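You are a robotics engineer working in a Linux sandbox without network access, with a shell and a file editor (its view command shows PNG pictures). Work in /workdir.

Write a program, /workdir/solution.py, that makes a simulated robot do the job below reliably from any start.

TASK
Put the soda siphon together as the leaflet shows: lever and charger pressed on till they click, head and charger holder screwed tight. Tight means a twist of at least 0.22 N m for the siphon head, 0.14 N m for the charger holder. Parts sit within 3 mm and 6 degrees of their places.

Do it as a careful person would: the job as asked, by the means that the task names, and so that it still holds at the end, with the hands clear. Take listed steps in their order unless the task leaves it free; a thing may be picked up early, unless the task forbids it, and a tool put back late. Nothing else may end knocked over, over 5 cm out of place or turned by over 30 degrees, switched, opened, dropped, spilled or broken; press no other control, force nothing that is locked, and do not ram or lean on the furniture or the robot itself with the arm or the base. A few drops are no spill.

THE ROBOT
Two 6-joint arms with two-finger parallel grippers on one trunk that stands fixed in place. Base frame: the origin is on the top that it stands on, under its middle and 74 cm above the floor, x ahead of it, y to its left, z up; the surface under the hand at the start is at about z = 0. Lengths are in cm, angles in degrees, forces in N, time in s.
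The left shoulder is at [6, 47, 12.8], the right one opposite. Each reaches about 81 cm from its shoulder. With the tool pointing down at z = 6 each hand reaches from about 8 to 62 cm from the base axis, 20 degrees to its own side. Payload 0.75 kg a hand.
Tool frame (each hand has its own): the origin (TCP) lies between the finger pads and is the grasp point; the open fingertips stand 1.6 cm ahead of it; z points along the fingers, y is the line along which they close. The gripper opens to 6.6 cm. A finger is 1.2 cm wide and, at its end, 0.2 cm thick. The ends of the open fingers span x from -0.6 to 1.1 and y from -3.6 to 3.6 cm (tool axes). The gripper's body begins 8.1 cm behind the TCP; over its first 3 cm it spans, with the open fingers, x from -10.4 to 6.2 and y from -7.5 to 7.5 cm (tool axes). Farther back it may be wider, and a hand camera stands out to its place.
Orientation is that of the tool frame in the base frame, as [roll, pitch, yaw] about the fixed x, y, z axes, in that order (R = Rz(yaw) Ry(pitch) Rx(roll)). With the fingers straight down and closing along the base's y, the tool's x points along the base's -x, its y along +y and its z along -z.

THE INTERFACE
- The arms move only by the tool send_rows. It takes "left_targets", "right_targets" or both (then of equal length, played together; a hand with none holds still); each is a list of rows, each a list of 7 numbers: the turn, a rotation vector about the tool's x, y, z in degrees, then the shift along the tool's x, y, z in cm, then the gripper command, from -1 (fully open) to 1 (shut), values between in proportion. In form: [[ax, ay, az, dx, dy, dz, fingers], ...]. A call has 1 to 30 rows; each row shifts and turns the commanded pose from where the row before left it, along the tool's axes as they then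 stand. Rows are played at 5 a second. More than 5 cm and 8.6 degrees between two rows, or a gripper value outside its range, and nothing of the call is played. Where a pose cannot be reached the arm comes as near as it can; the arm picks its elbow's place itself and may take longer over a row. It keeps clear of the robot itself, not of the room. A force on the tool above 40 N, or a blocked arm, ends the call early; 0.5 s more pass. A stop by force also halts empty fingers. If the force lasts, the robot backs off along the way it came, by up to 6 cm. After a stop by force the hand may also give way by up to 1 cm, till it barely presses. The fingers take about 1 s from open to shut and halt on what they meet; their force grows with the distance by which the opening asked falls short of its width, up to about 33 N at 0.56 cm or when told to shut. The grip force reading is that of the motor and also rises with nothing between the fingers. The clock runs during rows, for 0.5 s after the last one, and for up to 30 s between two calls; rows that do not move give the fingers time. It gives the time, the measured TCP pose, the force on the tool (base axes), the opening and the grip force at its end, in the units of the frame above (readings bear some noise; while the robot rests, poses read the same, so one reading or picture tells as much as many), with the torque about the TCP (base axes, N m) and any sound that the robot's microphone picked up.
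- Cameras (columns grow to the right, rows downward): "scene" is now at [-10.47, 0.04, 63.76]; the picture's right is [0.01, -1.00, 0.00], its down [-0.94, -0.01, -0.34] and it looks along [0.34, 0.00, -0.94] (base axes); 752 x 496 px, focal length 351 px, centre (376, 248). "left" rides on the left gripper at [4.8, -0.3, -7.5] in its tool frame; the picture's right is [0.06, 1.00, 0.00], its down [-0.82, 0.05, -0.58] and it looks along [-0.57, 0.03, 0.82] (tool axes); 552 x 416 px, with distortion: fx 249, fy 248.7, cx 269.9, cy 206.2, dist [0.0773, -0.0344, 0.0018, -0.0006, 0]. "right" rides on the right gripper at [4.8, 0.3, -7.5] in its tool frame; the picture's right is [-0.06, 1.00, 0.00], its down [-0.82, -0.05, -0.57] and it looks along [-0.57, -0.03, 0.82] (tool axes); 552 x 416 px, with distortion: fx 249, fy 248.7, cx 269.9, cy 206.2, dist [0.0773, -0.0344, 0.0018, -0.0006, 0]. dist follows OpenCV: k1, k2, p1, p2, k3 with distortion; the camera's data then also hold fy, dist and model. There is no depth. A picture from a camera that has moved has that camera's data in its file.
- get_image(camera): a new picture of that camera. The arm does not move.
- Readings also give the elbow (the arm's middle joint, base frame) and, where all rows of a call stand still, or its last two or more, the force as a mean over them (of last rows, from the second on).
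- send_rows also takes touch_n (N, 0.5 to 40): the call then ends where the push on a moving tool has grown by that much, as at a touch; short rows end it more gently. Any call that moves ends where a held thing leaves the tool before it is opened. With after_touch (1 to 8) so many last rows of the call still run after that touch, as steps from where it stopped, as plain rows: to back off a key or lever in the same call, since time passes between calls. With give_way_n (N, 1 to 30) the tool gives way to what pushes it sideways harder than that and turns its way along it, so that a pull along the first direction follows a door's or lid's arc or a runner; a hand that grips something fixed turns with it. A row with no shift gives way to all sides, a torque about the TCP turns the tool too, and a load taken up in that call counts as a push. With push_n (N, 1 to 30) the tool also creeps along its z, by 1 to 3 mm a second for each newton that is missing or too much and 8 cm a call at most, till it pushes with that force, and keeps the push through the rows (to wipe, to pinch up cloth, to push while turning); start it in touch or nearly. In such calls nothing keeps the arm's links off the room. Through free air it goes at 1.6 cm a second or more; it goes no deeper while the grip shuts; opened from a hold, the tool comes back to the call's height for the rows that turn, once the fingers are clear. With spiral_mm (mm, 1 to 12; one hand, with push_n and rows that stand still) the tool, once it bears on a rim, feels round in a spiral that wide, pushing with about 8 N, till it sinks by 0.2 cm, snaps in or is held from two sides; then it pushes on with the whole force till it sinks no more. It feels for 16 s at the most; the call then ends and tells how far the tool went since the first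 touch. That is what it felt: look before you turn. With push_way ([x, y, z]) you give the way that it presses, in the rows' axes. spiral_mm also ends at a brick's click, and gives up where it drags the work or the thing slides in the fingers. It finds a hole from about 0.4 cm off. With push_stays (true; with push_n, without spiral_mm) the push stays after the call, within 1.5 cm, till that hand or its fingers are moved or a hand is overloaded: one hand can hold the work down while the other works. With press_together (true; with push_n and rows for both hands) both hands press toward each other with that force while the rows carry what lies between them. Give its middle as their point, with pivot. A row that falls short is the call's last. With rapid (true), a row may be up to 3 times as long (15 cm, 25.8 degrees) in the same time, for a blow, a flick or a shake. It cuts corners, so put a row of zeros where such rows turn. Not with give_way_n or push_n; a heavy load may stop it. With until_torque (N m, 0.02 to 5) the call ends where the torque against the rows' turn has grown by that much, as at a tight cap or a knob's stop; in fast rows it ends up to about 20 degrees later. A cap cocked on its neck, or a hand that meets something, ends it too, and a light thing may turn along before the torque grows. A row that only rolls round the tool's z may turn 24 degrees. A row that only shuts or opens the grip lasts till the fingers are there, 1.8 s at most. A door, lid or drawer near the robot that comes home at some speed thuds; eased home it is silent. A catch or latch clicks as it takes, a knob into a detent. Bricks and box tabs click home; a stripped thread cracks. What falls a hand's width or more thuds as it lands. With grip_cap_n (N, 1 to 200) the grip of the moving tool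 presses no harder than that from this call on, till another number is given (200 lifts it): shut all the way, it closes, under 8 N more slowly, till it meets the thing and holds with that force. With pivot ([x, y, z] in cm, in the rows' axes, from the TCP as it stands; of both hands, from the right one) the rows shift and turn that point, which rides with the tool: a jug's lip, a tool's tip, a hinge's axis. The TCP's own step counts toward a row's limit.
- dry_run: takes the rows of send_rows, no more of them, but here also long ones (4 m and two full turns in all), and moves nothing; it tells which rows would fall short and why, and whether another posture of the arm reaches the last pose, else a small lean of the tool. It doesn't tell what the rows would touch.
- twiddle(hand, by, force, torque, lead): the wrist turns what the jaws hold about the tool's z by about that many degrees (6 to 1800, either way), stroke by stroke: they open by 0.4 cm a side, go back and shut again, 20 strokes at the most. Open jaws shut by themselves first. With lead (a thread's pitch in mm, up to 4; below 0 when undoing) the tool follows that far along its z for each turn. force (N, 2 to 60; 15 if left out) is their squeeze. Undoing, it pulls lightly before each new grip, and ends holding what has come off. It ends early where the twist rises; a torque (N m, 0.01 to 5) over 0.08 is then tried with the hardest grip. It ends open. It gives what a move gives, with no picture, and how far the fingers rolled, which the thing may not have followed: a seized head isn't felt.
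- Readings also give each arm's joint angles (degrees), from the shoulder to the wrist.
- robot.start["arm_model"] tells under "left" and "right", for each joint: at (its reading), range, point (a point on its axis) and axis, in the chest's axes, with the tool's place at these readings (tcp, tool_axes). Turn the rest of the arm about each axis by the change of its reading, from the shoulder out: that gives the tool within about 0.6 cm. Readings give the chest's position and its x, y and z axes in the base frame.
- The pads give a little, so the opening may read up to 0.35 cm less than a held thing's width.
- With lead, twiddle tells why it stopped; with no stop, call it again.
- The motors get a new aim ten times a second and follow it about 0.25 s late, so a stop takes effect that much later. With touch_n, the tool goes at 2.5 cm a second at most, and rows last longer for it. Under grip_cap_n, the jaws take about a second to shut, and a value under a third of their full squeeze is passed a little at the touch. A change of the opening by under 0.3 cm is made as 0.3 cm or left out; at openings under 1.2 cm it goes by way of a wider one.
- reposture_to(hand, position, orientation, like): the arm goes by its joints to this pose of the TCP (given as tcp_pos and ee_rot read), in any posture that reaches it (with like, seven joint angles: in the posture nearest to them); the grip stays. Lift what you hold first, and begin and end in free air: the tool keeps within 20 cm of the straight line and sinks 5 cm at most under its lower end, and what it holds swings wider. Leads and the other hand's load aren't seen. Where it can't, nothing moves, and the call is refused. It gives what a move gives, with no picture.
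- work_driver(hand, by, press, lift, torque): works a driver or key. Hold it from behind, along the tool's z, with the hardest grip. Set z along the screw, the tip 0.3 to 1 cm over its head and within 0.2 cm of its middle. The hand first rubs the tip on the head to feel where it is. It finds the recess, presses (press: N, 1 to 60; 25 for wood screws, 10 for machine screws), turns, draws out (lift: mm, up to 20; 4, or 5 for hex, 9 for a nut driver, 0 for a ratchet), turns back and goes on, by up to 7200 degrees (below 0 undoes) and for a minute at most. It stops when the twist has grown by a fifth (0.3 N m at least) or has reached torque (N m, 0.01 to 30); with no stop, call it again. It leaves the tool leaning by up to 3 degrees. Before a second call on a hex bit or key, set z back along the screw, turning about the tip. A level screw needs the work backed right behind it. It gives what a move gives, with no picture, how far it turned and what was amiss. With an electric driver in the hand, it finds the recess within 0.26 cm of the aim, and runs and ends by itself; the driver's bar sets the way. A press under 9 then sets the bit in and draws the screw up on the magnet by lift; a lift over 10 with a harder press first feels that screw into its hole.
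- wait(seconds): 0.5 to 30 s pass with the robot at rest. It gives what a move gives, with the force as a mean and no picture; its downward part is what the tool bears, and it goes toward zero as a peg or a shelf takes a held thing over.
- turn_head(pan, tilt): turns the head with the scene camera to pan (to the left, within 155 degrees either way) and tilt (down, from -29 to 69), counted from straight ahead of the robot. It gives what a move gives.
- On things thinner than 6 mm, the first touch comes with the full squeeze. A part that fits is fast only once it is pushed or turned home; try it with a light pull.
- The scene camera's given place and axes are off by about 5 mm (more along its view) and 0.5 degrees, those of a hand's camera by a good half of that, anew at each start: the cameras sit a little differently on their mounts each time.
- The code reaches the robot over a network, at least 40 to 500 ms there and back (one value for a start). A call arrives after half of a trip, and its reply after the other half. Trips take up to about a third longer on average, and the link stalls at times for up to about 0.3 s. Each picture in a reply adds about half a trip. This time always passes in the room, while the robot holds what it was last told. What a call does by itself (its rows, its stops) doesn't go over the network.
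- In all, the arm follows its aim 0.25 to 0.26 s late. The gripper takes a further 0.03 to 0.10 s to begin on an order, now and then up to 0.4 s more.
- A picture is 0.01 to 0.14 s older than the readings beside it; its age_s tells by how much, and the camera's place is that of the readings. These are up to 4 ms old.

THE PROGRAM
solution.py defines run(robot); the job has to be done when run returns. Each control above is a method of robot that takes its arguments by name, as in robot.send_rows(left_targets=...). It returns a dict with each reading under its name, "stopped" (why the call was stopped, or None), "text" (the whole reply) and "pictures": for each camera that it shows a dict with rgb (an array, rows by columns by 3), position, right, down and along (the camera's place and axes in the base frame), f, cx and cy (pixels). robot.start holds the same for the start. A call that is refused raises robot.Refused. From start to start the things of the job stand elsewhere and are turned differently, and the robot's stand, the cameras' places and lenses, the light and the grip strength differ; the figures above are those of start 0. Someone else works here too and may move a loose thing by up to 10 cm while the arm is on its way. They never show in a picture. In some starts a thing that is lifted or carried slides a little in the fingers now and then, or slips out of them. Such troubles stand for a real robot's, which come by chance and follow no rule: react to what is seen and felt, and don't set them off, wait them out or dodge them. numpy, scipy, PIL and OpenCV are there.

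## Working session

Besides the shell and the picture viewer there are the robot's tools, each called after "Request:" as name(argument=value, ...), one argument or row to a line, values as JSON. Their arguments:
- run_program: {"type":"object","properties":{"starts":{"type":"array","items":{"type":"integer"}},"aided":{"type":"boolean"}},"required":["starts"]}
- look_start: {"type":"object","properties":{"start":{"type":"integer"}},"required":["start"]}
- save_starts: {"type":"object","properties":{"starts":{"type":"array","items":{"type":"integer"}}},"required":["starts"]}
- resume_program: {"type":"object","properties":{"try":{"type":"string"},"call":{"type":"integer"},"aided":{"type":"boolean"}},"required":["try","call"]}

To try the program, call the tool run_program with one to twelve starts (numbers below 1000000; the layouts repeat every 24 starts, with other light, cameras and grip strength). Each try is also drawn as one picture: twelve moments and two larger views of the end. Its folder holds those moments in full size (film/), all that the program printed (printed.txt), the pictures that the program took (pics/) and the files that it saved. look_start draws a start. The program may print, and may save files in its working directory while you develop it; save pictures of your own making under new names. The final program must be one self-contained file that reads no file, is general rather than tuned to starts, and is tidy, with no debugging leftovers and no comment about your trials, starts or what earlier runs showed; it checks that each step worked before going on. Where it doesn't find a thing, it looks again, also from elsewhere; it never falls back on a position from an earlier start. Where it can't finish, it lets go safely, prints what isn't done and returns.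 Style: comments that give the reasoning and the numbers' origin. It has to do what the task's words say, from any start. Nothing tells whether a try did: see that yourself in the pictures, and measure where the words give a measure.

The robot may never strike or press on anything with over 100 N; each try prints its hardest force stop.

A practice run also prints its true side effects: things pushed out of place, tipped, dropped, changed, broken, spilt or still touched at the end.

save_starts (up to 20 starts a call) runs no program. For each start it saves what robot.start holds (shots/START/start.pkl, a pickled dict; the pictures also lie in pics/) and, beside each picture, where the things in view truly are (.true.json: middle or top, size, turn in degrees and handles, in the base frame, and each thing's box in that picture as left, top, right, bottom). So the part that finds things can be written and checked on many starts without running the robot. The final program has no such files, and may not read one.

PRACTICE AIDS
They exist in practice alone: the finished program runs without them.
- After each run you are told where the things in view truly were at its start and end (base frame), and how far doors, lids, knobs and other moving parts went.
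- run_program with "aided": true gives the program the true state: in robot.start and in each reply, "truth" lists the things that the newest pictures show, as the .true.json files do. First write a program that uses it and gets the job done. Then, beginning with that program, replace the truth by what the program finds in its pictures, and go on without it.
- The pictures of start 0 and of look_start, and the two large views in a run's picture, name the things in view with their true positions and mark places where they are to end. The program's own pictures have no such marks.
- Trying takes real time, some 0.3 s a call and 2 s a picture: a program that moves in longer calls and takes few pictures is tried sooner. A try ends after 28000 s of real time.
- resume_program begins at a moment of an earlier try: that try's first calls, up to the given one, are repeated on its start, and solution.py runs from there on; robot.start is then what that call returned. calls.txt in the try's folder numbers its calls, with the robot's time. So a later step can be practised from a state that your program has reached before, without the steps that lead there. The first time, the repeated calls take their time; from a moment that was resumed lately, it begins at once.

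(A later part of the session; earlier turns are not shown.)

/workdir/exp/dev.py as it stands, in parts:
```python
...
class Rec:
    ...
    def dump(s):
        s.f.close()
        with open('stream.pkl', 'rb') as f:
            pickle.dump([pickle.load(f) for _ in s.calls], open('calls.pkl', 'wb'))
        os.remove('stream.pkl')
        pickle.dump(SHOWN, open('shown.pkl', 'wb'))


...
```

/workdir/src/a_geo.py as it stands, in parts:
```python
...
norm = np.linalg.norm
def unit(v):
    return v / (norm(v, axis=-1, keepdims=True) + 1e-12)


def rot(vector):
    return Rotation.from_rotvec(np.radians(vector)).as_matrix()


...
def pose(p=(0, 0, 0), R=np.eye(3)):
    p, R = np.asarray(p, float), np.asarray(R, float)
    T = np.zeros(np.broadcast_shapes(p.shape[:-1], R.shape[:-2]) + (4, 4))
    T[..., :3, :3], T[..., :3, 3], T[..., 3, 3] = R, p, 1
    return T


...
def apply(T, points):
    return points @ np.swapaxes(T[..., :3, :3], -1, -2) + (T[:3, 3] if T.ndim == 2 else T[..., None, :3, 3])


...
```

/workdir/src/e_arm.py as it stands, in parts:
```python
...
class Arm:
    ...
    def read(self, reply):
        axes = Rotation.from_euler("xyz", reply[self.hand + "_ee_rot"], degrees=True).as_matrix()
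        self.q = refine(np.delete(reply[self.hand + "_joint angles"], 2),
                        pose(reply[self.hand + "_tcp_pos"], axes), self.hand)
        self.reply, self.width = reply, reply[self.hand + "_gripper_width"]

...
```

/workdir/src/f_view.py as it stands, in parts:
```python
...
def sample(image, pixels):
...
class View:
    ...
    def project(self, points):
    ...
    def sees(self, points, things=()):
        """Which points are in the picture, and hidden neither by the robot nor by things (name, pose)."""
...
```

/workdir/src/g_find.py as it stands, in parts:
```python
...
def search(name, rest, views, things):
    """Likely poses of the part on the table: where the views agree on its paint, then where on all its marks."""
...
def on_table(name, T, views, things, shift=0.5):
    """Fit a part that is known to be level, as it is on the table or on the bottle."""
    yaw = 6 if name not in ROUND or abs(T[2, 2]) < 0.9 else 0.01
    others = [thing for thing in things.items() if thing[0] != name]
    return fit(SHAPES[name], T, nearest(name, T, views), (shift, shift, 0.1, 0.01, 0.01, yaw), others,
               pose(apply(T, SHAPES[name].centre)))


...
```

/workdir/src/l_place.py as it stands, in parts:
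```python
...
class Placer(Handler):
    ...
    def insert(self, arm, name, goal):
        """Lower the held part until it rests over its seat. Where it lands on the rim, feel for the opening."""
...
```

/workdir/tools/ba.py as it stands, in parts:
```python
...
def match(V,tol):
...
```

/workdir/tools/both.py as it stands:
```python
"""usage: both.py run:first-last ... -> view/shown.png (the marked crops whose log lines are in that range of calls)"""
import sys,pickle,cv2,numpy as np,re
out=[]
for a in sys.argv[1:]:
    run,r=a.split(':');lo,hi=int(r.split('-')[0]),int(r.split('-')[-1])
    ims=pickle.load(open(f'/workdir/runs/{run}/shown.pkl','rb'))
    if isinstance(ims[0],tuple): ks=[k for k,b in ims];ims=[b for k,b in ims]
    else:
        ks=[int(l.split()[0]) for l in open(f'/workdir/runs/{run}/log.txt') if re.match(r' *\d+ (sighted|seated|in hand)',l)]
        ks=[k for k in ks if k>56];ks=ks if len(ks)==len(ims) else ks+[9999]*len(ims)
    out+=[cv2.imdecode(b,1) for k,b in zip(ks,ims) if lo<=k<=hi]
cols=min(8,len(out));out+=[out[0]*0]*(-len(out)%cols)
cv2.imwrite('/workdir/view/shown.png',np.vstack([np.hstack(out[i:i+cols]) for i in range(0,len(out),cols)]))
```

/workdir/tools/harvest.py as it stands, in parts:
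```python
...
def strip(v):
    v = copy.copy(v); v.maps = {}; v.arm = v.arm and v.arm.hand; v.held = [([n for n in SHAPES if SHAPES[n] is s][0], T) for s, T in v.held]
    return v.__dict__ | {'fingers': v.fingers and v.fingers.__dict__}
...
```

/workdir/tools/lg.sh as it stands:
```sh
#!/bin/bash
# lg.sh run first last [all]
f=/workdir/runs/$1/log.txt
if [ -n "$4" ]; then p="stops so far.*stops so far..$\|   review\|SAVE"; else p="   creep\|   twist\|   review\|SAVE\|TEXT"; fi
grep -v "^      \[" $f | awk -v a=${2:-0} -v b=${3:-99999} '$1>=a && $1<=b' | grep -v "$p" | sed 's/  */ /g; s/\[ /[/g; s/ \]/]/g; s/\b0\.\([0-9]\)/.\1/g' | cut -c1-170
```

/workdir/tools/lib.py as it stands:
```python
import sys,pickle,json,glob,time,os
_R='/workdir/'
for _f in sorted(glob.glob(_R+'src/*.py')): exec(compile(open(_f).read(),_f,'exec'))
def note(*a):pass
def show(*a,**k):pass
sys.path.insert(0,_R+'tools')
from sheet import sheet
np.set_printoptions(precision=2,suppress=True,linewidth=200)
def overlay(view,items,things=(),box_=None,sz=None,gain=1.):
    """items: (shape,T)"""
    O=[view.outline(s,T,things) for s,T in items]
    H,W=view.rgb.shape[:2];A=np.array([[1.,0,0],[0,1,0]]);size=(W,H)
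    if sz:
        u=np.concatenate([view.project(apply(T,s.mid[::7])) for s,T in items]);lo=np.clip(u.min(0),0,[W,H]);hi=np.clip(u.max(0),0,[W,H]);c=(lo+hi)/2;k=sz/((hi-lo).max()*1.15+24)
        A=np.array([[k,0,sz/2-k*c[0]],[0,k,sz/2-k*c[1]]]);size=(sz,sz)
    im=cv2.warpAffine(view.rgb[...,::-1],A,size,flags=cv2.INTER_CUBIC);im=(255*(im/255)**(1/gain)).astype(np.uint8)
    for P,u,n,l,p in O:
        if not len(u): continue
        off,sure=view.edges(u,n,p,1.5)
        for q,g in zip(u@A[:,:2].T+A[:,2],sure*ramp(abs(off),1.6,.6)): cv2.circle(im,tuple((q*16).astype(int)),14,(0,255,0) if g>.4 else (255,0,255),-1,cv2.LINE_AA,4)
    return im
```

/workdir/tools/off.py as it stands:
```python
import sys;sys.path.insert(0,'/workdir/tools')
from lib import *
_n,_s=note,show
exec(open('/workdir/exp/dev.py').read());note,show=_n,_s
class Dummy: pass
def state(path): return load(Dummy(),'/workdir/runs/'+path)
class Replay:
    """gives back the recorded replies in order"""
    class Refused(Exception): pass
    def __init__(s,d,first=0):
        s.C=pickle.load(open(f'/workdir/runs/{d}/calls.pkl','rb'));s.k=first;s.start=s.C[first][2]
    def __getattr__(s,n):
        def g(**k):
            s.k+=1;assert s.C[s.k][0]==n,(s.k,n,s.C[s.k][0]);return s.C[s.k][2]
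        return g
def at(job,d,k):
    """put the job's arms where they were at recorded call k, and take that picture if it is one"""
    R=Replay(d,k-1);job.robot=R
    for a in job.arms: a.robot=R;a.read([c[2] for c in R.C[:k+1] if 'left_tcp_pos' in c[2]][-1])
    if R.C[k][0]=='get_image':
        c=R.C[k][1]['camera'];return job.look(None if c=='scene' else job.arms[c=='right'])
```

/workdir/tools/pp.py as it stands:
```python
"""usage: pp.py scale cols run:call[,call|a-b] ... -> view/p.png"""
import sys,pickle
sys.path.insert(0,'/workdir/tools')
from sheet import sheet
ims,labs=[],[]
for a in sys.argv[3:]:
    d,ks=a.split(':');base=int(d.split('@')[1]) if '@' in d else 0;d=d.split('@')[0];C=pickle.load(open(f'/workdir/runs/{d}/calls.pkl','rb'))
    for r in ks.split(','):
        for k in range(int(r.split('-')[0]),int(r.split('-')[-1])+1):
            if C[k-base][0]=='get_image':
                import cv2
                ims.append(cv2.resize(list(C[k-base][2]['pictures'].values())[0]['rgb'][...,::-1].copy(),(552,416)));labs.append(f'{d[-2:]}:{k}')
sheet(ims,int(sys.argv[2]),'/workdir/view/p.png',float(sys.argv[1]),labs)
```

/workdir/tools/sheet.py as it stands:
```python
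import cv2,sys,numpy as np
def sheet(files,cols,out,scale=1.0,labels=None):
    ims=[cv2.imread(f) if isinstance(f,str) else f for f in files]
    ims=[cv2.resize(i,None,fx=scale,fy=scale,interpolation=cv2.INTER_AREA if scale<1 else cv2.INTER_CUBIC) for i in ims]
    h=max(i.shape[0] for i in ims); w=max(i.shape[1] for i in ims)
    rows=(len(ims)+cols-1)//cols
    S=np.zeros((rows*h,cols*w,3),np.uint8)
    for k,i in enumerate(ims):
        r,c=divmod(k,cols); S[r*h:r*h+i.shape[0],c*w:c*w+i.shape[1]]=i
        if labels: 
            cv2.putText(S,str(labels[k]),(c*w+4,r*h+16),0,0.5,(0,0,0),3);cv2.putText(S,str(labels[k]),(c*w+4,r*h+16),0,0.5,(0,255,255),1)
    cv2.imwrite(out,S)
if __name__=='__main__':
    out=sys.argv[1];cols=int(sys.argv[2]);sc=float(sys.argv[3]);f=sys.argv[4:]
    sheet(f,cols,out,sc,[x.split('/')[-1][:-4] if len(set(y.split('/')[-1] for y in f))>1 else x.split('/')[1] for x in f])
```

```bash
cd /workdir && python3 tools/both.py 042_start123:571-589 042_start123:641-660 && python3 tools/pp.py 1 2 042_start123:581,586,651,656
```

```text
(no output)
```

View /workdir/view/shown.png

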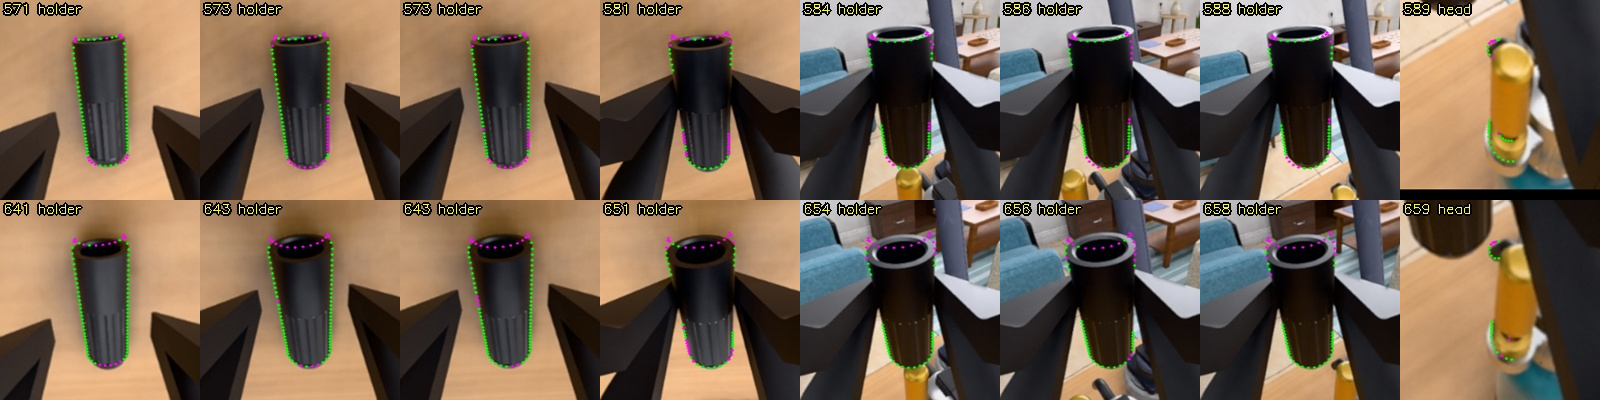

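View /workdir/view/p.png

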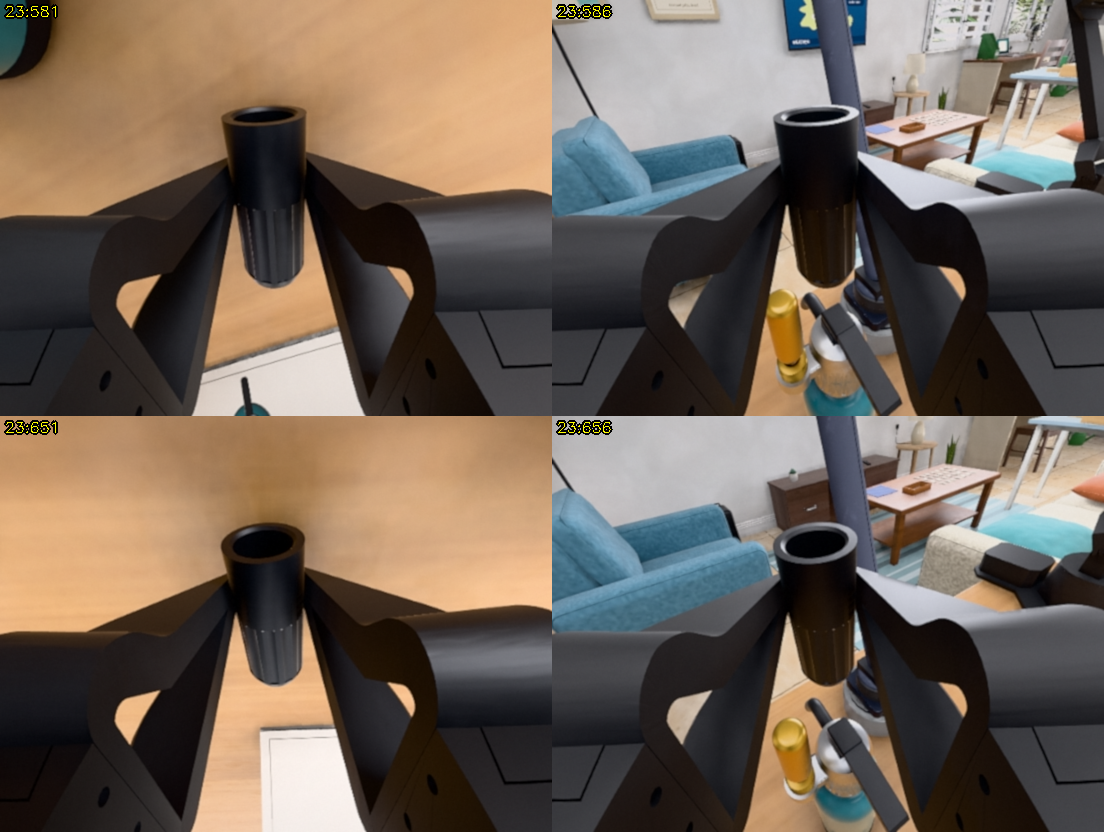

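```bash
cd /workdir && sed -n 60,130p src/g_find.py; cat src/b_shape.py
```

```text
    around = np.c_[hoop(1.3, 12).clip(-1, 1) * (np.ptp(apply(rest, HULL[name]), axis=0)[:2] / 2 + 1), [anchor[2]] * 12]
    marks.append((paint, around, -1))
    grid = GRID + anchor[2] * Z
    taken = distance(STAND + [s for thing in things.items() if thing[0] not in (name, "block") for s in placed(*thing)], grid)
    votes, size = agreement(views, paint, anchor[2]), 3 if name in ("block", "bottle") else 1
    votes = cv2.GaussianBlur(votes, (0, 0), size) - cv2.GaussianBlur(votes, (0, 0), 4 * size)
    votes *= ramp(cv2.GaussianBlur(agreement(views, "wood", 0), (0, 0), 9), 0.15, 0.4) * (taken > 0.9)
    peaks = np.argwhere((votes == cv2.dilate(votes, np.ones((7, 7)))) & (votes > 0.05))
    turns = np.arange(0, 360, 360 if name in ROUND and abs(rest[2, 2]) > 0.9 else 10)
    shifts = np.mgrid[-1:1:13j, -1:1:13j, 0:1].reshape(3, -1).T * np.clip(np.ptp(marks[0][1][:, :2]) / 2, 1.2, 4)
    found = []
    for peak in peaks[np.argsort(-votes[tuple(peaks.T)])][:10]:
        spot = grid[tuple(peak)]
        T = pose((spot + shifts)[:, None], spin(Z, turns * 1.0)) @ pose(-anchor)
        near = [view for view in views if view.sees(spot[None])[0]]
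        merit = sum(weight * view.amount(paint, view.project(apply(T, points))).mean(-1)
                    for view in near for paint, points, weight in marks) / (len(near) + 0.3)
        if near:
            # The marks hardly tell a part's two ends apart, so the best of the opposite turns is tried too.
            first = merit.max(0).argmax()
            for k in {first, np.where(abs(wrap(turns - turns[first])) > 120, merit.max(0), -1).argmax()}:
                found.append((merit[:, k].max(), T[merit[:, k].argmax(), k] @ rest))
    return [T for merit, T in sorted(found, key=lambda pair: -pair[0])[:5] if merit > 0.2]


def ribs_first(T, views):
    """Whether the holder's ribs are at the end where pose T has its opening. They run on past its middle, so the
    stripes there are those of the ribbed end."""
    around, z = np.meshgrid(np.radians(np.arange(0, 360, 7.5)), np.r_[1.7:2.4:6j, 3.2:3.8:6j, 4.6:5.3:6j])
    normals = np.stack([np.cos(around), np.sin(around), 0 * z], -1)
    points, unlike = apply(T, 1.33 * normals + z[..., None] * Z), np.zeros(2)
    for view in views:
        facing = (normals @ T[:3, :3].T * unit(view.eye - points)).sum(-1) > 0.6
        seen = (facing & view.sees(points.reshape(-1, 3)).reshape(z.shape)).all(0)
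        grey = np.log(sample(view.rgb, view.project(points)).mean(-1) + 10).reshape(3, 6, -1).mean(1)
        stripes = np.roll(grey, 1, 1) - np.roll(grey, -1, 1)
        unlike += (abs(stripes[::2] - stripes[1]) * seen).sum(1) / norm(view.eye - T[:3, 3]) ** 2
    return unlike[0] < unlike[1]


def nearest(name, T, views):
    """The six closest of the views that show the part at this pose."""
    points = apply(T, HULL[name])
    return sorted((view for view in views if view.sees(points).mean() > 0.15),
                  key=lambda view: norm(view.eye - points.mean(0)))[:6]


def on_table(name, T, views, things, shift=0.5):
    """Fit a part that is known to be level, as it is on the table or on the bottle."""
    yaw = 6 if name not in ROUND or abs(T[2, 2]) < 0.9 else 0.01
    others = [thing for thing in things.items() if thing[0] != name]
    return fit(SHAPES[name], T, nearest(name, T, views), (shift, shift, 0.1, 0.01, 0.01, yaw), others,
               pose(apply(T, SHAPES[name].centre)))


def find(name, views, things):
    best = None, 0.0
    for rest in RESTS[name]:
        for T in search(name, rest, views, things):
            T, share = on_table(name, T, views, things)
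            if share > best[1] and distance(STAND, apply(T, HULL[name])).min() > -0.5:
                best = T, share
        if best[1] > 0.45:
            break
    if name == "holder" and best[1] and abs(best[0][2, 2]) < 0.5 and ribs_first(best[0], views):
        best = on_table(name, best[0] @ pose(7 * Z, rot(180 * X)), views, things, 0.2)
    return best


# ---------------------------------------------------------------- shapes

class Shape:
    """A surface made of skins, each a stack of rings with one paint for every band between two rings."""

    def __init__(self, *skins, grain=0.25):
        quads, paints, edges = [], [], []
        for rings, paint in skins:
            after = np.roll(rings, -1, axis=1)
            bands, sides = len(rings) - 1, rings.shape[1]
            face = len(paints) + np.arange(bands * sides).reshape(bands, sides)
            quads += list(np.stack([rings[:-1], after[:-1], after[1:], rings[1:]], 2).reshape(-1, 4, 3))
            paints += list(np.repeat(paint.split() * (bands if " " not in paint else 1), sides))
            edges += zip(rings[1:-1].reshape(-1, 3), after[1:-1].reshape(-1, 3), face[1:].ravel(), face[:-1].ravel())
            edges += zip(rings[:-1].reshape(-1, 3), rings[1:].reshape(-1, 3),
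                         np.roll(face, 1, axis=1).ravel(), face.ravel())
        self.quads, self.paint = np.array(quads), np.array(paints)
        self.normals = unit(np.cross(self.quads[:, 2] - self.quads[:, 0], self.quads[:, 3] - self.quads[:, 1]))
        # Every edge is cut into short pieces; each knows the faces to its left and to its right.
        a, b, left, right = map(np.array, zip(*edges))
        count = np.maximum(1, np.round(norm(b - a, axis=1) / grain)).astype(int)
        which = np.repeat(np.arange(len(a)), count)
        along = np.concatenate([(np.arange(n) + 0.5) / n for n in count])[:, None]
        self.mid = a[which] + along * (b - a)[which]
        self.run = ((b - a) / count[:, None])[which]
        self.left, self.right = left[which], right[which]
        corners = self.quads.reshape(-1, 3)
        self.centre = (corners.min(0) + corners.max(0)) / 2
        self.radius = norm(corners - self.centre, axis=1).max()

    def facing(self, eye):
        return ((eye - self.quads[:, 0]) * self.normals).sum(1) > 0

    def hides(self, eye, points, slack=0.12):
        """Which points lie behind this shape as seen from eye (all in the shape's own frame)."""
        front = self.facing(eye)
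        quads, rays = self.quads[front] - eye, points - eye
        inside = np.ones((len(rays), len(quads)), bool)
        for k in range(4):
            inside &= rays @ np.cross(quads[:, k], quads[:, (k + 1) % 4]).T <= 1e-9
        i, j = np.nonzero(inside)
        normals = self.normals[front][j]
        share = (quads[j, 0] * normals).sum(1) / np.minimum((rays[i] * normals).sum(1), -1e-9)
        hidden = np.zeros(len(rays), bool)
        hidden[i[(share > 0) & ((1 - share) * norm(rays[i], axis=1) > slack)]] = True
        return hidden

    def outline(self, eye):
        """The visible edge pieces: place, run, outward direction, paint inside and paint outside ("" if unknown)."""
        front = self.facing(eye)
        a, b = front[self.left], front[self.right]
        pick = np.nonzero((a != b) | (a & b & (self.paint[self.left] != self.paint[self.right])))[0]
        mid, a, b = self.mid[pick], a[pick], b[pick]
        run = self.run[pick] * np.where(a, 1, -1)[:, None]
        out = unit(np.cross(run, eye - mid))
        inner = self.paint[np.where(a, self.left[pick], self.right[pick])]
        outer = np.where(a & b, self.paint[self.right[pick]], "")
        seen = ~self.hides(eye, mid + 0.02 * out * (outer == "")[:, None])
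        return mid[seen], run[seen], out[seen], inner[seen], outer[seen]


def lathe(profile, paint, at=(0, 0, 0), sides=32):
    """A skin of revolution; the profile (radius, height) runs from the bottom outward, up, and inward."""
    r, z = np.array(profile, float).T[:, :, None]
    a = np.arange(sides) * 2 * np.pi / sides
    r = r * (1 + 0.33 * (np.pi / sides) ** 2)  # the polygon's mean radius is the circle's
    return np.stack([r * np.cos(a), r * np.sin(a), z + 0 * a], -1) + at, paint


def sweep(path, section, paint):
    """A skin with closed ends along a path in the y-z plane; section holds (along x, across) for its corners."""
    path = np.array(path, float)
    ways = unit(np.diff(path, axis=0))
    across = np.cross(unit(np.r_[ways[:1], ways[:-1] + ways[1:], ways[-1:]]), X)
    section = np.array(section, float)
    rings = path[:, None] + section[:, :1] * X + section[:, 1:] * across[:, None]
    return np.r_[rings[:1] * 0 + path[0], rings, rings[:1] * 0 + path[-1]], paint


def oblong(a, b):
    return np.array([(1, -1), (1, 1), (-1, 1), (-1, -1)]) * (a / 2, b / 2)


def box(size, foot, paint):
    return sweep([foot, np.add(foot, size[2] * Z)], oblong(*size[:2]), paint)


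def slabs(sections, paint):
    """A skin along y with closed ends; each section holds y, the width, and the heights of its bottom and top."""
    rings = np.array([[(-w / 2, y, low), (-w / 2, y, high), (w / 2, y, high), (w / 2, y, low)] for y, w, low, high in sections])
    ends = rings * 0 + rings.mean(1, keepdims=True)
    return np.r_[ends[:1], rings, ends[-1:]], paint


def hoop(radius, sides=12):
    a = np.arange(sides) * 2 * np.pi / sides
    return radius * np.c_[np.cos(a), np.sin(a)]


# The parts as measured in close pictures, each upright as it is in the finished siphon, origin under its axis.
# Faces painted "any" mirror their surroundings or lie in shade; their edges are not looked for.
SOCKET = 3.42
BOTTLE = [(0, 0), (3.1, 0), (3.1, 0.9), (3, 0.9), (3, 11), (2.93, 11.95), (2.49, 13), (1.41, 13.55), (1.41, 15.4),
          (1.13, 15.4), (1.13, 12), (0, 12)]
SHAPES = {
    "bottle": Shape(lathe(BOTTLE, "any black any any any any any any white any any"), grain=0.3),
    # The same by its glossy flank, which is less exact, but shows whatever has been put on the neck.
    "flank": Shape(lathe(BOTTLE, "any black any teal teal teal teal any any any any"), grain=0.4),
    "neck tube": Shape(lathe([(0.74, 0), (1.02, 0), (1.02, 4.6), (1.4, 4.6), (1.4, 4.8), (0.74, 4.8), (0.74, 0)],
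                             "pale pale pale white white any")),
    "dip tube": Shape(lathe([(0, 0), (0.39, 0), (0.39, 13), (0.65, 13.75), (1.39, 13.75), (1.39, 13.95), (0.48, 13.95),
                             (0.48, 15.3), (0, 15.3)], "pale pale grey grey grey grey grey grey"), grain=0.4),
    "gasket": Shape(lathe([(0.56, 0), (1.34, 0), (1.34, 0.8), (0.56, 0.8), (0.56, 0)], "red")),
    "head": Shape(lathe([(0, 0), (2.05, 0), (2.05, 2.4), (1.82, 4.3), (1, 4.5), (0, 4.6)], "any any any white white"),
                  lathe([(0, 2.6), (1.15, 2.6), (1.15, 3.6), (0.94, 3.6), (0.94, 4.67), (0.54, 4.67), (0.54, 3.6),
                         (0, 3.6)], "any any any gold gold any any", SOCKET * X, 24),
                  box((1, 1.5, 1), (2.2, 0, 2.6), "any"), box((0.78, 0.78, 1.1), (0, 0, 4.4), "any"),
                  sweep([(0, -1.7, 3.46), (0, -4.15, 3.39), (0, -5.47, 1.33)], hoop(0.53), "black")),
    "lever": Shape(slabs([(-0.78, 1.56, 0, 1.52), (-0.68, 1.56, 0, 1.63), (0.78, 1.56, 0, 1.63), (0.79, 1.56, 1.04, 1.63),
                          (1.2, 1.56, 1.04, 1.63), (1.3, 1.38, 1.18, 1.63), (5.16, 1.38, 0.07, 0.52), (5.28, 1.38, 0.45, 0.49)],
                         "black")),
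    "charger": Shape(lathe([(0, 0), (0.42, 0), (0.42, 1.05), (0.88, 2.06), (0.88, 6.05), (0.64, 6.35), (0, 6.5)],
                           "gold", sides=24)),
    "holder": Shape(lathe([(0, 6), (1, 6), (1, 0), (1.31, 0), (1.35, 6.45), (1.14, 7), (0, 7)],
                          "black black black black black any", sides=24)),
    "block": Shape(box((19, 7, 3), (0, 0, 0), "any any birch"), grain=0.5),
    "leaflet": Shape(sweep([(0, 0, 0.1), (0, 15, 26.2)], oblong(42, 0.3), "paper"), grain=1.5),
}
```

```bash
cd /workdir && export OMP_NUM_THREADS=1 OPENBLAS_NUM_THREADS=1 && cat > tools/t_ribs.py <<'EOF'
import sys;sys.path.insert(0,'/workdir/tools')
from off import *
import re as _re
def ratio(T, views):
    around, z = np.meshgrid(np.radians(np.arange(0, 360, 7.5)), np.r_[1.7:2.4:6j, 3.2:3.8:6j, 4.6:5.3:6j])
    normals = np.stack([np.cos(around), np.sin(around), 0 * z], -1)
    points, unlike = apply(T, 1.33 * normals + z[..., None] * Z), np.zeros(2)
    for view in views:
        facing = (normals @ T[:3, :3].T * unit(view.eye - points)).sum(-1) > 0.6
        seen = (facing & view.sees(points.reshape(-1, 3)).reshape(z.shape)).all(0)
        grey = np.log(sample(view.rgb, view.project(points)).mean(-1) + 10).reshape(3, 6, -1).mean(1)
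        stripes = np.roll(grey, 1, 1) - np.roll(grey, -1, 1)
        unlike += (abs(stripes[::2] - stripes[1]) * seen).sum(1) / norm(view.eye - T[:3, 3]) ** 2
    return np.log((unlike[0]+1e-9)/(unlike[1]+1e-9))
def cases(pat):
    for d in sorted(glob.glob('/workdir/runs/'+pat)):
        d=os.path.basename(d)
        try: L=open(f'/workdir/runs/{d}/log.txt').read().split('\n')
        except: continue
        tag=None;job=None
        for i,l in enumerate(L):
            w=l.split()
            if len(w)>2 and w[1]=='SAVE': tag=w[2]
            if len(w)>2 and w[1]=='take' and w[2]=='holder':
                ks=[int(x.split()[0]) for x in L[i:i+60] if ' sighted holder' in x][:3]
                if len(ks)==3 and ks[1]==ks[2] and 'relay' not in L[i-1] and not any(' take holder' in x for x in L[max(i-40,0):i] if int(x.split()[0] if x.split() and x.split()[0].isdigit() else 0)>int([y for y in L[:i] if ' SAVE ' in y][-1].split()[0])):
                    job=state(f'{d}/state_{tag}.pkl');V=[at(job,d,k) for k in ks[:2]]
                    T,s=on_table('holder',job.things['holder'],V,job.things,.4)
                    yield d,ks,T,s,V,job
if __name__=='__main__':
    out=[]
    for pat in sys.argv[1:]:
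      for d,ks,T,s,V,job in cases(pat):
        F,s2=on_table('holder',T@pose(7*Z,rot(180*X)),V,job.things,.2)
        print(d,ks[0],f'share {s:.2f} {s2:.2f}  ribs',np.array([ratio(T,V[:1]),ratio(T,V[1:]),ratio(T,V),ratio(F,V)]))
        for v in V: v.maps={};v.arm.robot=v.arm.other.robot=None
        out.append((d,ks,T,V))
    pickle.dump([(d,ks,T,[{k:x for k,x in v.__dict__.items() if k not in('arm',)} for v in V]) for d,ks,T,V in out],open(f'/tmp/ribs{os.getpid()}.pkl','wb')) if 0 else None
EOF
(python3 tools/t_ribs.py '042_*' '039_*' > /tmp/a.txt 2>&1 &  python3 tools/t_ribs.py '041_*' '03[78]_*' > /tmp/b.txt 2>&1; wait); cat /tmp/a.txt /tmp/b.txt | sed 's/  */ /g; s/\[ /[/g; s/\b0\.\([0-9]\)/.\1/g'
```

```text
042_start120 559 share .73 .60 ribs [.58 0. .58 0. ]
042_start121 699 share .77 .53 ribs [.38 .25 .32 .12]
042_start122 540 share .86 .66 ribs [.38 .19 .23 -.17]
042_start123 571 share .61 .68 ribs [-1.04 -1.25 -1.17 1.2 ]
042_start123 641 share .70 .74 ribs [-.52 -1.3 -.95 1.21]
042_start123 731 share .64 .73 ribs [-.97 0. -.97 1.52]
042_start123 820 share .75 .79 ribs [-.7 -.96 -.86 .92]
042_start124 588 share .85 .73 ribs [.71 .65 .67 -.75]
042_start125 481 share .78 .67 ribs [.43 .96 .73 -.66]
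042_start126 553 share .82 .73 ribs [1.28 .81 .97 -.91]
042_start127 561 share .79 .68 ribs [.79 1.01 .91 -.94]
042_start128 481 share .76 .67 ribs [.89 .86 .88 -.74]
042_start129 503 share .95 .79 ribs [1.36 .93 1.04 -1.11]
039_start28 556 share .85 .75 ribs [.84 1.09 .95 -.87]
039_start30 487 share .59 .47 ribs [0. 0. 0. 0.]
039_start48 580 share .62 .49 ribs [2.09 0. 2.09 -1.38]
039_start50 595 share .85 .63 ribs [.69 -.32 -0. .02]
039_start58 478 share .73 .49 ribs [.96 .78 .84 -.91]
039_start60 535 share .77 .62 ribs [1.2 1.38 1.27 -1.02]
039_start61 488 share .67 .41 ribs [.56 .87 .72 -.45]
039_start62 574 share .67 .56 ribs [1.33 0. 1.33 -1.74]
039_start63 529 share .63 .49 ribs [1.42 0. 1.42 -.69]
041_start16 514 share .66 .57 ribs [0. 0. 0. 0.]
041_start17 540 share .37 .38 ribs [0. 0. 0. 0.]
041_start19 580 share .76 .63 ribs [.93 .74 .83 -.92]
041_start20 551 share .77 .64 ribs [.7 -.1 .44 -.58]
041_start22 549 share .49 .39 ribs [1.1 0. 1.1 0. ]
041_start23 491 share .70 .60 ribs [1.04 0. 1.04 -.94]
041_start42 546 share .48 .43 ribs [1.32 1.53 1.44 -1.33]
041_start45 574 share .42 .29 ribs [.68 0. .68 -.91]
041_start59 652 share .58 .50 ribs [1.53 2.14 1.7 -1.67]
041_start61 494 share .64 .44 ribs [.86 .18 .59 -.17]
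```

```bash
cd /workdir && tools/lg.sh 042_start121 366 400 | cut -c1-150;  tools/lg.sh 042_start121 545 606 | cut -c1-150; python3 tools/both.py 042_start121:351-370 042_start121:562-604 && python3 tools/pp.py 1 2 042_start121:362,364,366,565
```

```text
366 in hand lever .67 .59 .50 [.01 -0. 0. .03 .03 -.06] [.19 0. -.34 .05 3.57 -.11]
367 sighted head .65 [.08 -.13 -.07 -0. 0. -.61]
380 lowered lever [0. .35] .93 [.09 .37] [2.02 -.84 .04]
392 lowered lever [0. 0.] .96 [.02 .01] [1.96 -.89 .03]
551 lowered lever [.18 -.12] 1.08 [.25 -.2] [1.92 -.79 -.37]
562 lowered lever [-.28 0.] 1.09 [-.28 -.03] [2.03 -.78 .33]
562 SETBACK the lever does not go in
566 in hand lever .54 .09 .60 [-0. -0. -0. -.01 -.06 .02] [.35 -0. -.35 -.05 4.79 0.]
569 SETBACK the lever does not come down to the table
574 STEP place lever 1218.30
577 in hand lever .63 .59 .81 [0. -0. -.01 -.03 .01 .01] [.16 -0. 0. -.02 10.93 -.07]
577 vantages [[-7.5, -5.0, -5.0], [.0, -2.5, .0]] [0. 313.89]
579 in hand lever .87 .84 .84 [-0. 0. .01 -.05 .07 .05] [-.01 -0. .02 -.15 -.06 .11]
580 sighted head .59 [.11 .02 .02 0. 0. .67]
586 lowered lever [0. .35] .93 [-0. .4] [.22 -.84 .4]
598 lowered lever [0. 0.] .15 [-.05 -.07] [1.29 -.24 -.21]
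599 in hand lever .82 .62 .64 [-0. .01 0. .03 -.08 -.01] [.02 .01 -.06 .07 .15 .03]
603 seated lever .65 [-.01 -.04 .06 -.98 -1.33 -.43]
606 STEP press lever 1277.30
606 steady 1.92 right [70.64 27.55 131.46 -8.13 -70.69 8.09]
```

View /workdir/view/shown.png

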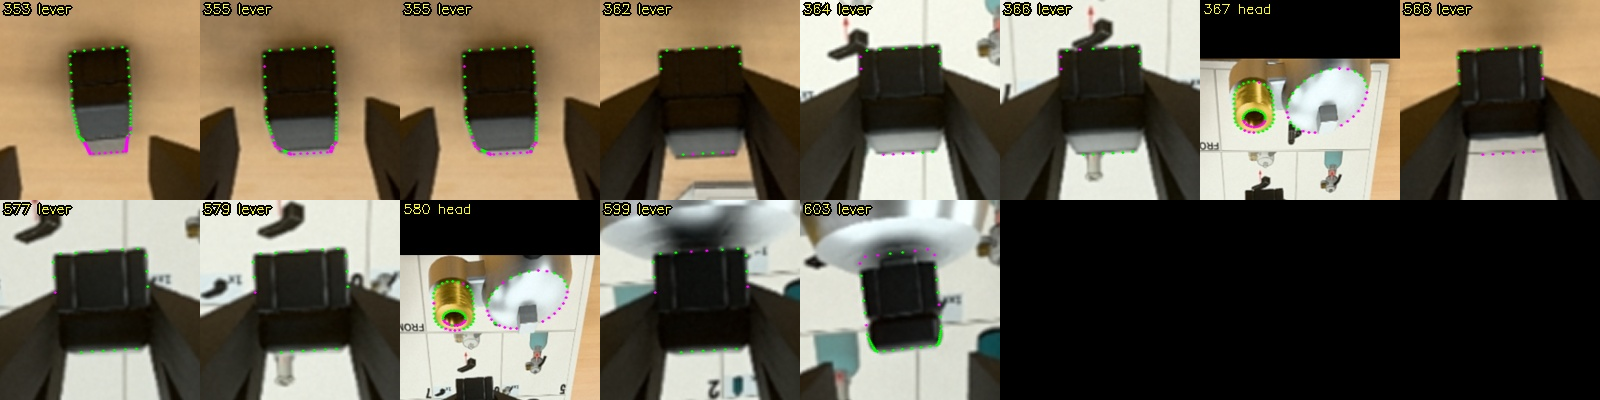

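```bash
cd /workdir && python3 - <<'EOF'
import glob,re
for f in sorted(glob.glob('/workdir/runs/04*_start*/log.txt')):
    L=open(f).read().split('\n');out=[]
    for name in('lever','neck tube'):
        take=[l for l in L if ' take '+name in l][-1]
        low=[re.findall(r'\[(.*?)\]',l)+[re.search(r'\] (\S+) \[',l).group(1)] for l in L if ' lowered '+name in l]
        z=re.findall(r'\[(.*?)\]',take)[1].split();q=re.findall(r'\[(.*?)\]',take)[0].split()
        k=-1 if name=='lever' else -2
        out.append(f"{name[:3]} {re.search('left|right',take).group(0)[0]} x {float(z[0]):5.2f} n {len(low)-1:2d} in at [{re.sub(' +',' ',low[k][1]).strip():12s}] first {low[0][3]}")
    print(f.split('/')[3][4:],' | '.join(out))
EOF
```

```text
Traceback (most recent call last):
  File "<stdin>", line 9, in <module>
IndexError: list index out of range
```

```bash
cd /workdir && cat > tools/pk.py <<'EOF'
import glob,re,sys
for f in sorted(sum((glob.glob(f'/workdir/runs/{p}_start*/log.txt') for p in sys.argv[1:]),[])):
    L=open(f).read().split('\n');out=[]
    for name in('lever','neck tube'):
        take=[l for l in L if ' take '+name in l][-1]
        low=[re.findall(r'\[(.*?)\]',l)+[re.search(r'\] (\S+) \[',l).group(1)] for l in L if ' lowered '+name in l]
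        z=re.findall(r'\[(.*?)\]',take)[1].split()
        k=-1 if name=='lever' else -2
        out.append(f"{name[:3]} {re.search('left|right',take).group(0)[0]} x {float(z[0]):5.2f} n {len(low)-1:2d} in at [{re.sub(' +',' ',low[k][1]).strip():12s}] first {low[0][3]}")
    print(f.split('/')[3][9:].rjust(4),' | '.join(out))
EOF
python3 tools/pk.py 041 042
```

```text
  16 lev l x  0.38 n  2 in at [-0.03 0.01  ] first 0.68 | nec l x  0.00 n  1 in at [0.06 -0.01  ] first 3.30
  17 lev r x  0.00 n  5 in at [-0.15 -0.03 ] first 0.80 | nec r x -0.03 n  1 in at [0.01 0.02   ] first 3.38
  19 lev l x -0.00 n  8 in at [0.14 -0.13  ] first 0.73 | nec l x  0.10 n  1 in at [0.01 0.02   ] first 3.39
  20 lev l x  0.05 n  2 in at [-0.07 0.02  ] first 0.90 | nec l x  0.00 n  1 in at [0.03 0.03   ] first 3.26
  22 lev l x -0.08 n  3 in at [0.02 0.12   ] first 0.80 | nec l x  0.00 n  1 in at [0.01 -0.    ] first 3.41
  23 lev r x -0.00 n  1 in at [-0.01 -0.02 ] first 0.74 | nec l x -0.00 n  1 in at [0.04 0.     ] first 3.45
  42 lev l x  0.13 n  4 in at [-0.05 -0.09 ] first 0.95 | nec l x -0.00 n  1 in at [0.03 0.03   ] first 3.42
  45 lev l x  0.05 n  3 in at [-0.11 0.03  ] first 0.81 | nec l x  0.00 n  1 in at [0. 0.02     ] first 3.36
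  59 lev l x  0.26 n  3 in at [0.04 0.02   ] first 0.40 | nec l x  0.00 n 14 in at [-0.13 -0.02 ] first 4.03
  61 lev l x -0.26 n  1 in at [0.02 -0.01  ] first 0.97 | nec l x -0.00 n  1 in at [-0.04 0.01  ] first 3.32
 120 lev l x -0.08 n  1 in at [-0.02 0.03  ] first 0.79 | nec l x  0.13 n  1 in at [-0.06 -0.09 ] first 3.45
 121 lev r x -0.67 n 18 in at [-0.05 -0.07 ] first 0.93 | nec l x  0.00 n  1 in at [0.02 0.01   ] first 3.47
 122 lev l x -0.26 n 10 in at [0.18 -0.12  ] first 0.85 | nec l x  0.00 n  1 in at [0.07 -0.03  ] first 3.44
 123 lev r x  0.10 n  1 in at [0.09 -0.01  ] first 0.29 | nec l x -0.00 n  1 in at [-0. -0.12   ] first 3.43
 124 lev l x -0.08 n  6 in at [0.05 -0.09  ] first 0.82 | nec l x -0.26 n  1 in at [-0.04 0.03  ] first 3.42
 125 lev r x  0.38 n  1 in at [-0.03 -0.02 ] first 0.64 | nec l x  0.00 n  1 in at [0.01 -0.01  ] first 3.36
 126 lev r x  0.00 n  1 in at [0.01 -0.    ] first 0.96 | nec l x  0.13 n  1 in at [-0.04 -0.01 ] first 3.37
 127 lev l x  0.00 n  2 in at [0.09 0.07   ] first 0.89 | nec l x -0.00 n  5 in at [0.08 -0.06  ] first 4.25
 128 lev l x  0.26 n  1 in at [-0.03 -0.05 ] first 0.77 | nec l x -0.00 n  3 in at [-0.03 -0.09 ] first 4.22
 129 lev l x -0.13 n  2 in at [-0.02 -0.02 ] first 0.99 | nec r x  0.00 n  1 in at [0.02 0.04   ] first 3.38
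```

```bash
cd /workdir && for s in 127 128; do grep "neck tube\|sighted bottle\|in hand bottle" runs/042_start$s/log.txt | sed -n '/take neck/,$p' | sed 's/  */ /g; s/\[ /[/g; s/\b0\.\([0-9]\)/.\1/g' | grep -v "review\|find" | head -22 | cut -c1-120; done; python3 tools/both.py 042_start127:80-140 042_start128:80-135
```

```text
 79 take neck tube 2.27 left [107.88 -14.12 128.1 1.37 66.82 -87.45] [-0. 0. -1.] (0, 0, 4.7)
 82 sighted neck tube .88 [-.05 -.03 -.1 0. 0. 0. ]
 84 sighted neck tube .78 [-.03 .03 -.02 -0. -0. 0. ]
 84 sighted neck tube .83 [.01 -.01 0. -0. -0. 0. ]
 90 grip neck tube 2.64 21.70
 92 in hand neck tube .76 .77 .77 [-.23 -.15 -.07 1.17 -.93 .04] [0. -.01 .01 .17 .11 .06]
 94 in hand neck tube .76 .74 .75 [.01 0. -.02 -.07 -.07 -.05] [.01 -.01 -.03 .12 -.08 .04]
 96 in hand neck tube .76 .74 .75 [0. -0. -.01 .02 -.07 -0. ] [0. -.02 -.02 .24 -.18 .06]
 98 in hand neck tube .79 .82 .83 [-0. 0. .01 -.03 -0. -0. ] [-0. -.01 -0. .11 -.09 .09]
 99 sighted bottle .62 [.11 .14 -.04 -0. -0. 0. ]
105 lowered neck tube [0. 0.] 4.25 [.07 .17] [-.32 -.12 .2 ]
112 lowered neck tube [0. 0.] 4.28 [.03 .08] [-.54 -.14 .07]
118 lowered neck tube [-.04 -.02] 4.17 [.14 .06] [.09 -.03 -.02]
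126 lowered neck tube [-.04 -.02] 4.41 [-.01 .01] [-1.29 -.01 -.1 ]
136 lowered neck tube [.08 -.06] 3.32 [.08 -.06] [.16 .16 -.24]
137 in hand neck tube .66 .38 .57 [-0. .01 .03 -.02 .13 -0. ] [.24 .09 .13 -.89 4.16 0. ]
141 lowered neck tube [.04 -.03] .60 [.08 -.03] [.05 -.01 -.1 ]
145 seated neck tube .80 [.02 -.02 -.05 .42 -.38 0. ]
167 sighted neck tube .75 [-.02 .02 -.02 0. -0. -0. ]
 79 take neck tube 2.27 left [103.23 -21.46 134.73 .77 68.93 -90.51] [-0. -0. -1.] (0, 0, 4.7)
 82 sighted neck tube .89 [-.05 -.04 -.08 0. 0. -0. ]
 84 sighted neck tube .80 [-.03 -0. -.04 0. 0. -0. ]
 84 sighted neck tube .86 [.01 0. -0. 0. 0. -0. ]
 90 grip neck tube 2.62 22.50
 92 in hand neck tube .77 .77 .79 [-.18 -.19 -.06 1.63 -.9 0. ] [-0. -.01 0. .18 -.01 .01]
 94 in hand neck tube .78 .76 .77 [.01 0. -.01 -.03 -.01 .01] [.01 -.01 -.02 .13 -.04 .01]
 96 in hand neck tube .79 .76 .74 [0. -0. -.01 .03 -.03 .01] [.01 -.01 -.05 .12 -.3 .01]
 98 in hand neck tube .80 .83 .83 [-0. -0. 0. -0. -.01 0. ] [-0. -.01 -0. .14 -.06 .02]
 99 sighted bottle .75 [.14 .2 -.1 -0. 0. -0. ]
106 lowered neck tube [0. 0.] 4.22 [.08 .22] [-.58 .19 .08]
113 lowered neck tube [0. 0.] 4.23 [0. .12] [-.53 .07 .1 ]
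122 lowered neck tube [0. -.02] 3.27 [-.03 -.09] [.42 .21 .03]
123 in hand neck tube .73 .53 .61 [0. .01 -.02 -.11 -.07 -.01] [-.08 .03 -.08 -.38 -1.39 -.02]
128 lowered neck tube [0. -.01] .69 [0. -.06] [-.15 -.07 .02]
132 seated neck tube .81 [.02 -.02 -.08 .24 -.25 -0. ]
154 sighted neck tube .84 [-.03 .02 .02 0. -0. 0. ]
```

View /workdir/view/shown.png

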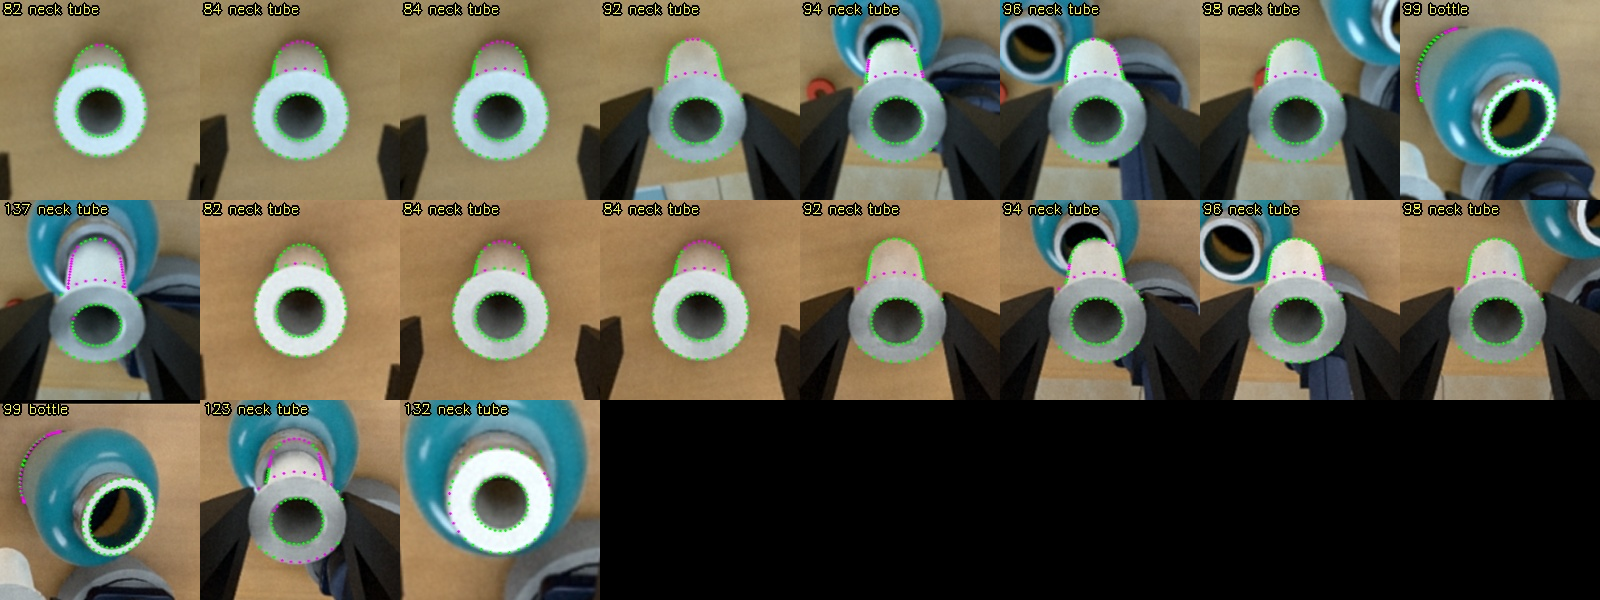

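```bash
cd /workdir && python3 - <<'EOF'
import glob,re,numpy as np
n=0;mx=[]
for f in sorted(glob.glob('/workdir/runs/04*_start*/log.txt')):
    seq=[]
    for l in open(f):
        m=re.match(r' *(\d+) +creep \[(.*?)\] (\S+) \[(.*?)\] (\S+)',l)
        if m: seq.append((int(m.group(1)),np.linalg.norm(np.array(m.group(2).split(),float)),float(m.group(3)),float(m.group(5))))
        elif 'TEXT' not in l:
            if seq:
                n+=1;w=l.split();mx.append((max(s[3] for s in seq),w[1],w[2] if len(w)>2 else ''))
                for i,s in enumerate(seq[:-1]):
                    if s[3]>8: print(f.split('/')[3][9:],w[1:3],s[0],' '.join(f'({a[1]:.2f} {a[3]:.0f})' for a in seq[max(i-1,0):]));break
            seq=[]
print(n,sum(m[0]>12 for m in mx),sorted(mx)[-12:])
EOF
```

```text
19 ['lowered', 'lever'] 464 (0.82 -0) (0.69 9) (0.69 11)
59 ['lowered', 'neck'] 122 (0.73 6) (0.58 9) (0.11 6)
59 ['lowered', 'neck'] 170 (0.54 7) (0.22 10) (0.21 13)
59 ['lowered', 'neck'] 184 (0.99 7) (0.75 8) (0.45 8) (0.41 9)
59 ['lowered', 'neck'] 205 (0.50 8) (0.25 8) (0.10 9)
120 ['lowered', 'neck'] 109 (0.74 6) (0.59 14) (0.12 1)
122 ['lowered', 'lever'] 405 (0.88 0) (0.73 9) (0.71 11)
123 ['lowered', 'neck'] 80 (0.96 1) (0.82 10) (0.67 13) (0.13 0)
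123 ['SETBACK', 'the'] 365 (0.17 1) (0.09 11) (0.09 13)
123 ['SETBACK', 'the'] 381 (0.21 0) (0.14 8) (0.14 19)
123 ['short', '0.16'] 440 (0.37 1) (0.16 9) (0.16 11)
123 ['sighted', 'holder'] 722 (0.29 6) (0.11 10) (0.12 13)
124 ['lowered', 'lever'] 414 (0.86 -0) (0.70 9) (0.70 12)
859 13 [(12.52, 'lowered', 'neck'), (12.78, 'lowered', 'neck'), (12.83, 'lowered', 'lever'), (12.85, 'lowered', 'lever'), (13.08, 'sighted', 'holder'), (13.21, 'SETBACK', 'the'), (13.44, 'grip', 'dip'), (13.63, 'lowered', 'lever'), (13.81, 'lowered', 'neck'), (14.92, 'SETBACK', 'the'), (16.64, 'grip', 'lever'), (19.4, 'SETBACK', 'the')]
```

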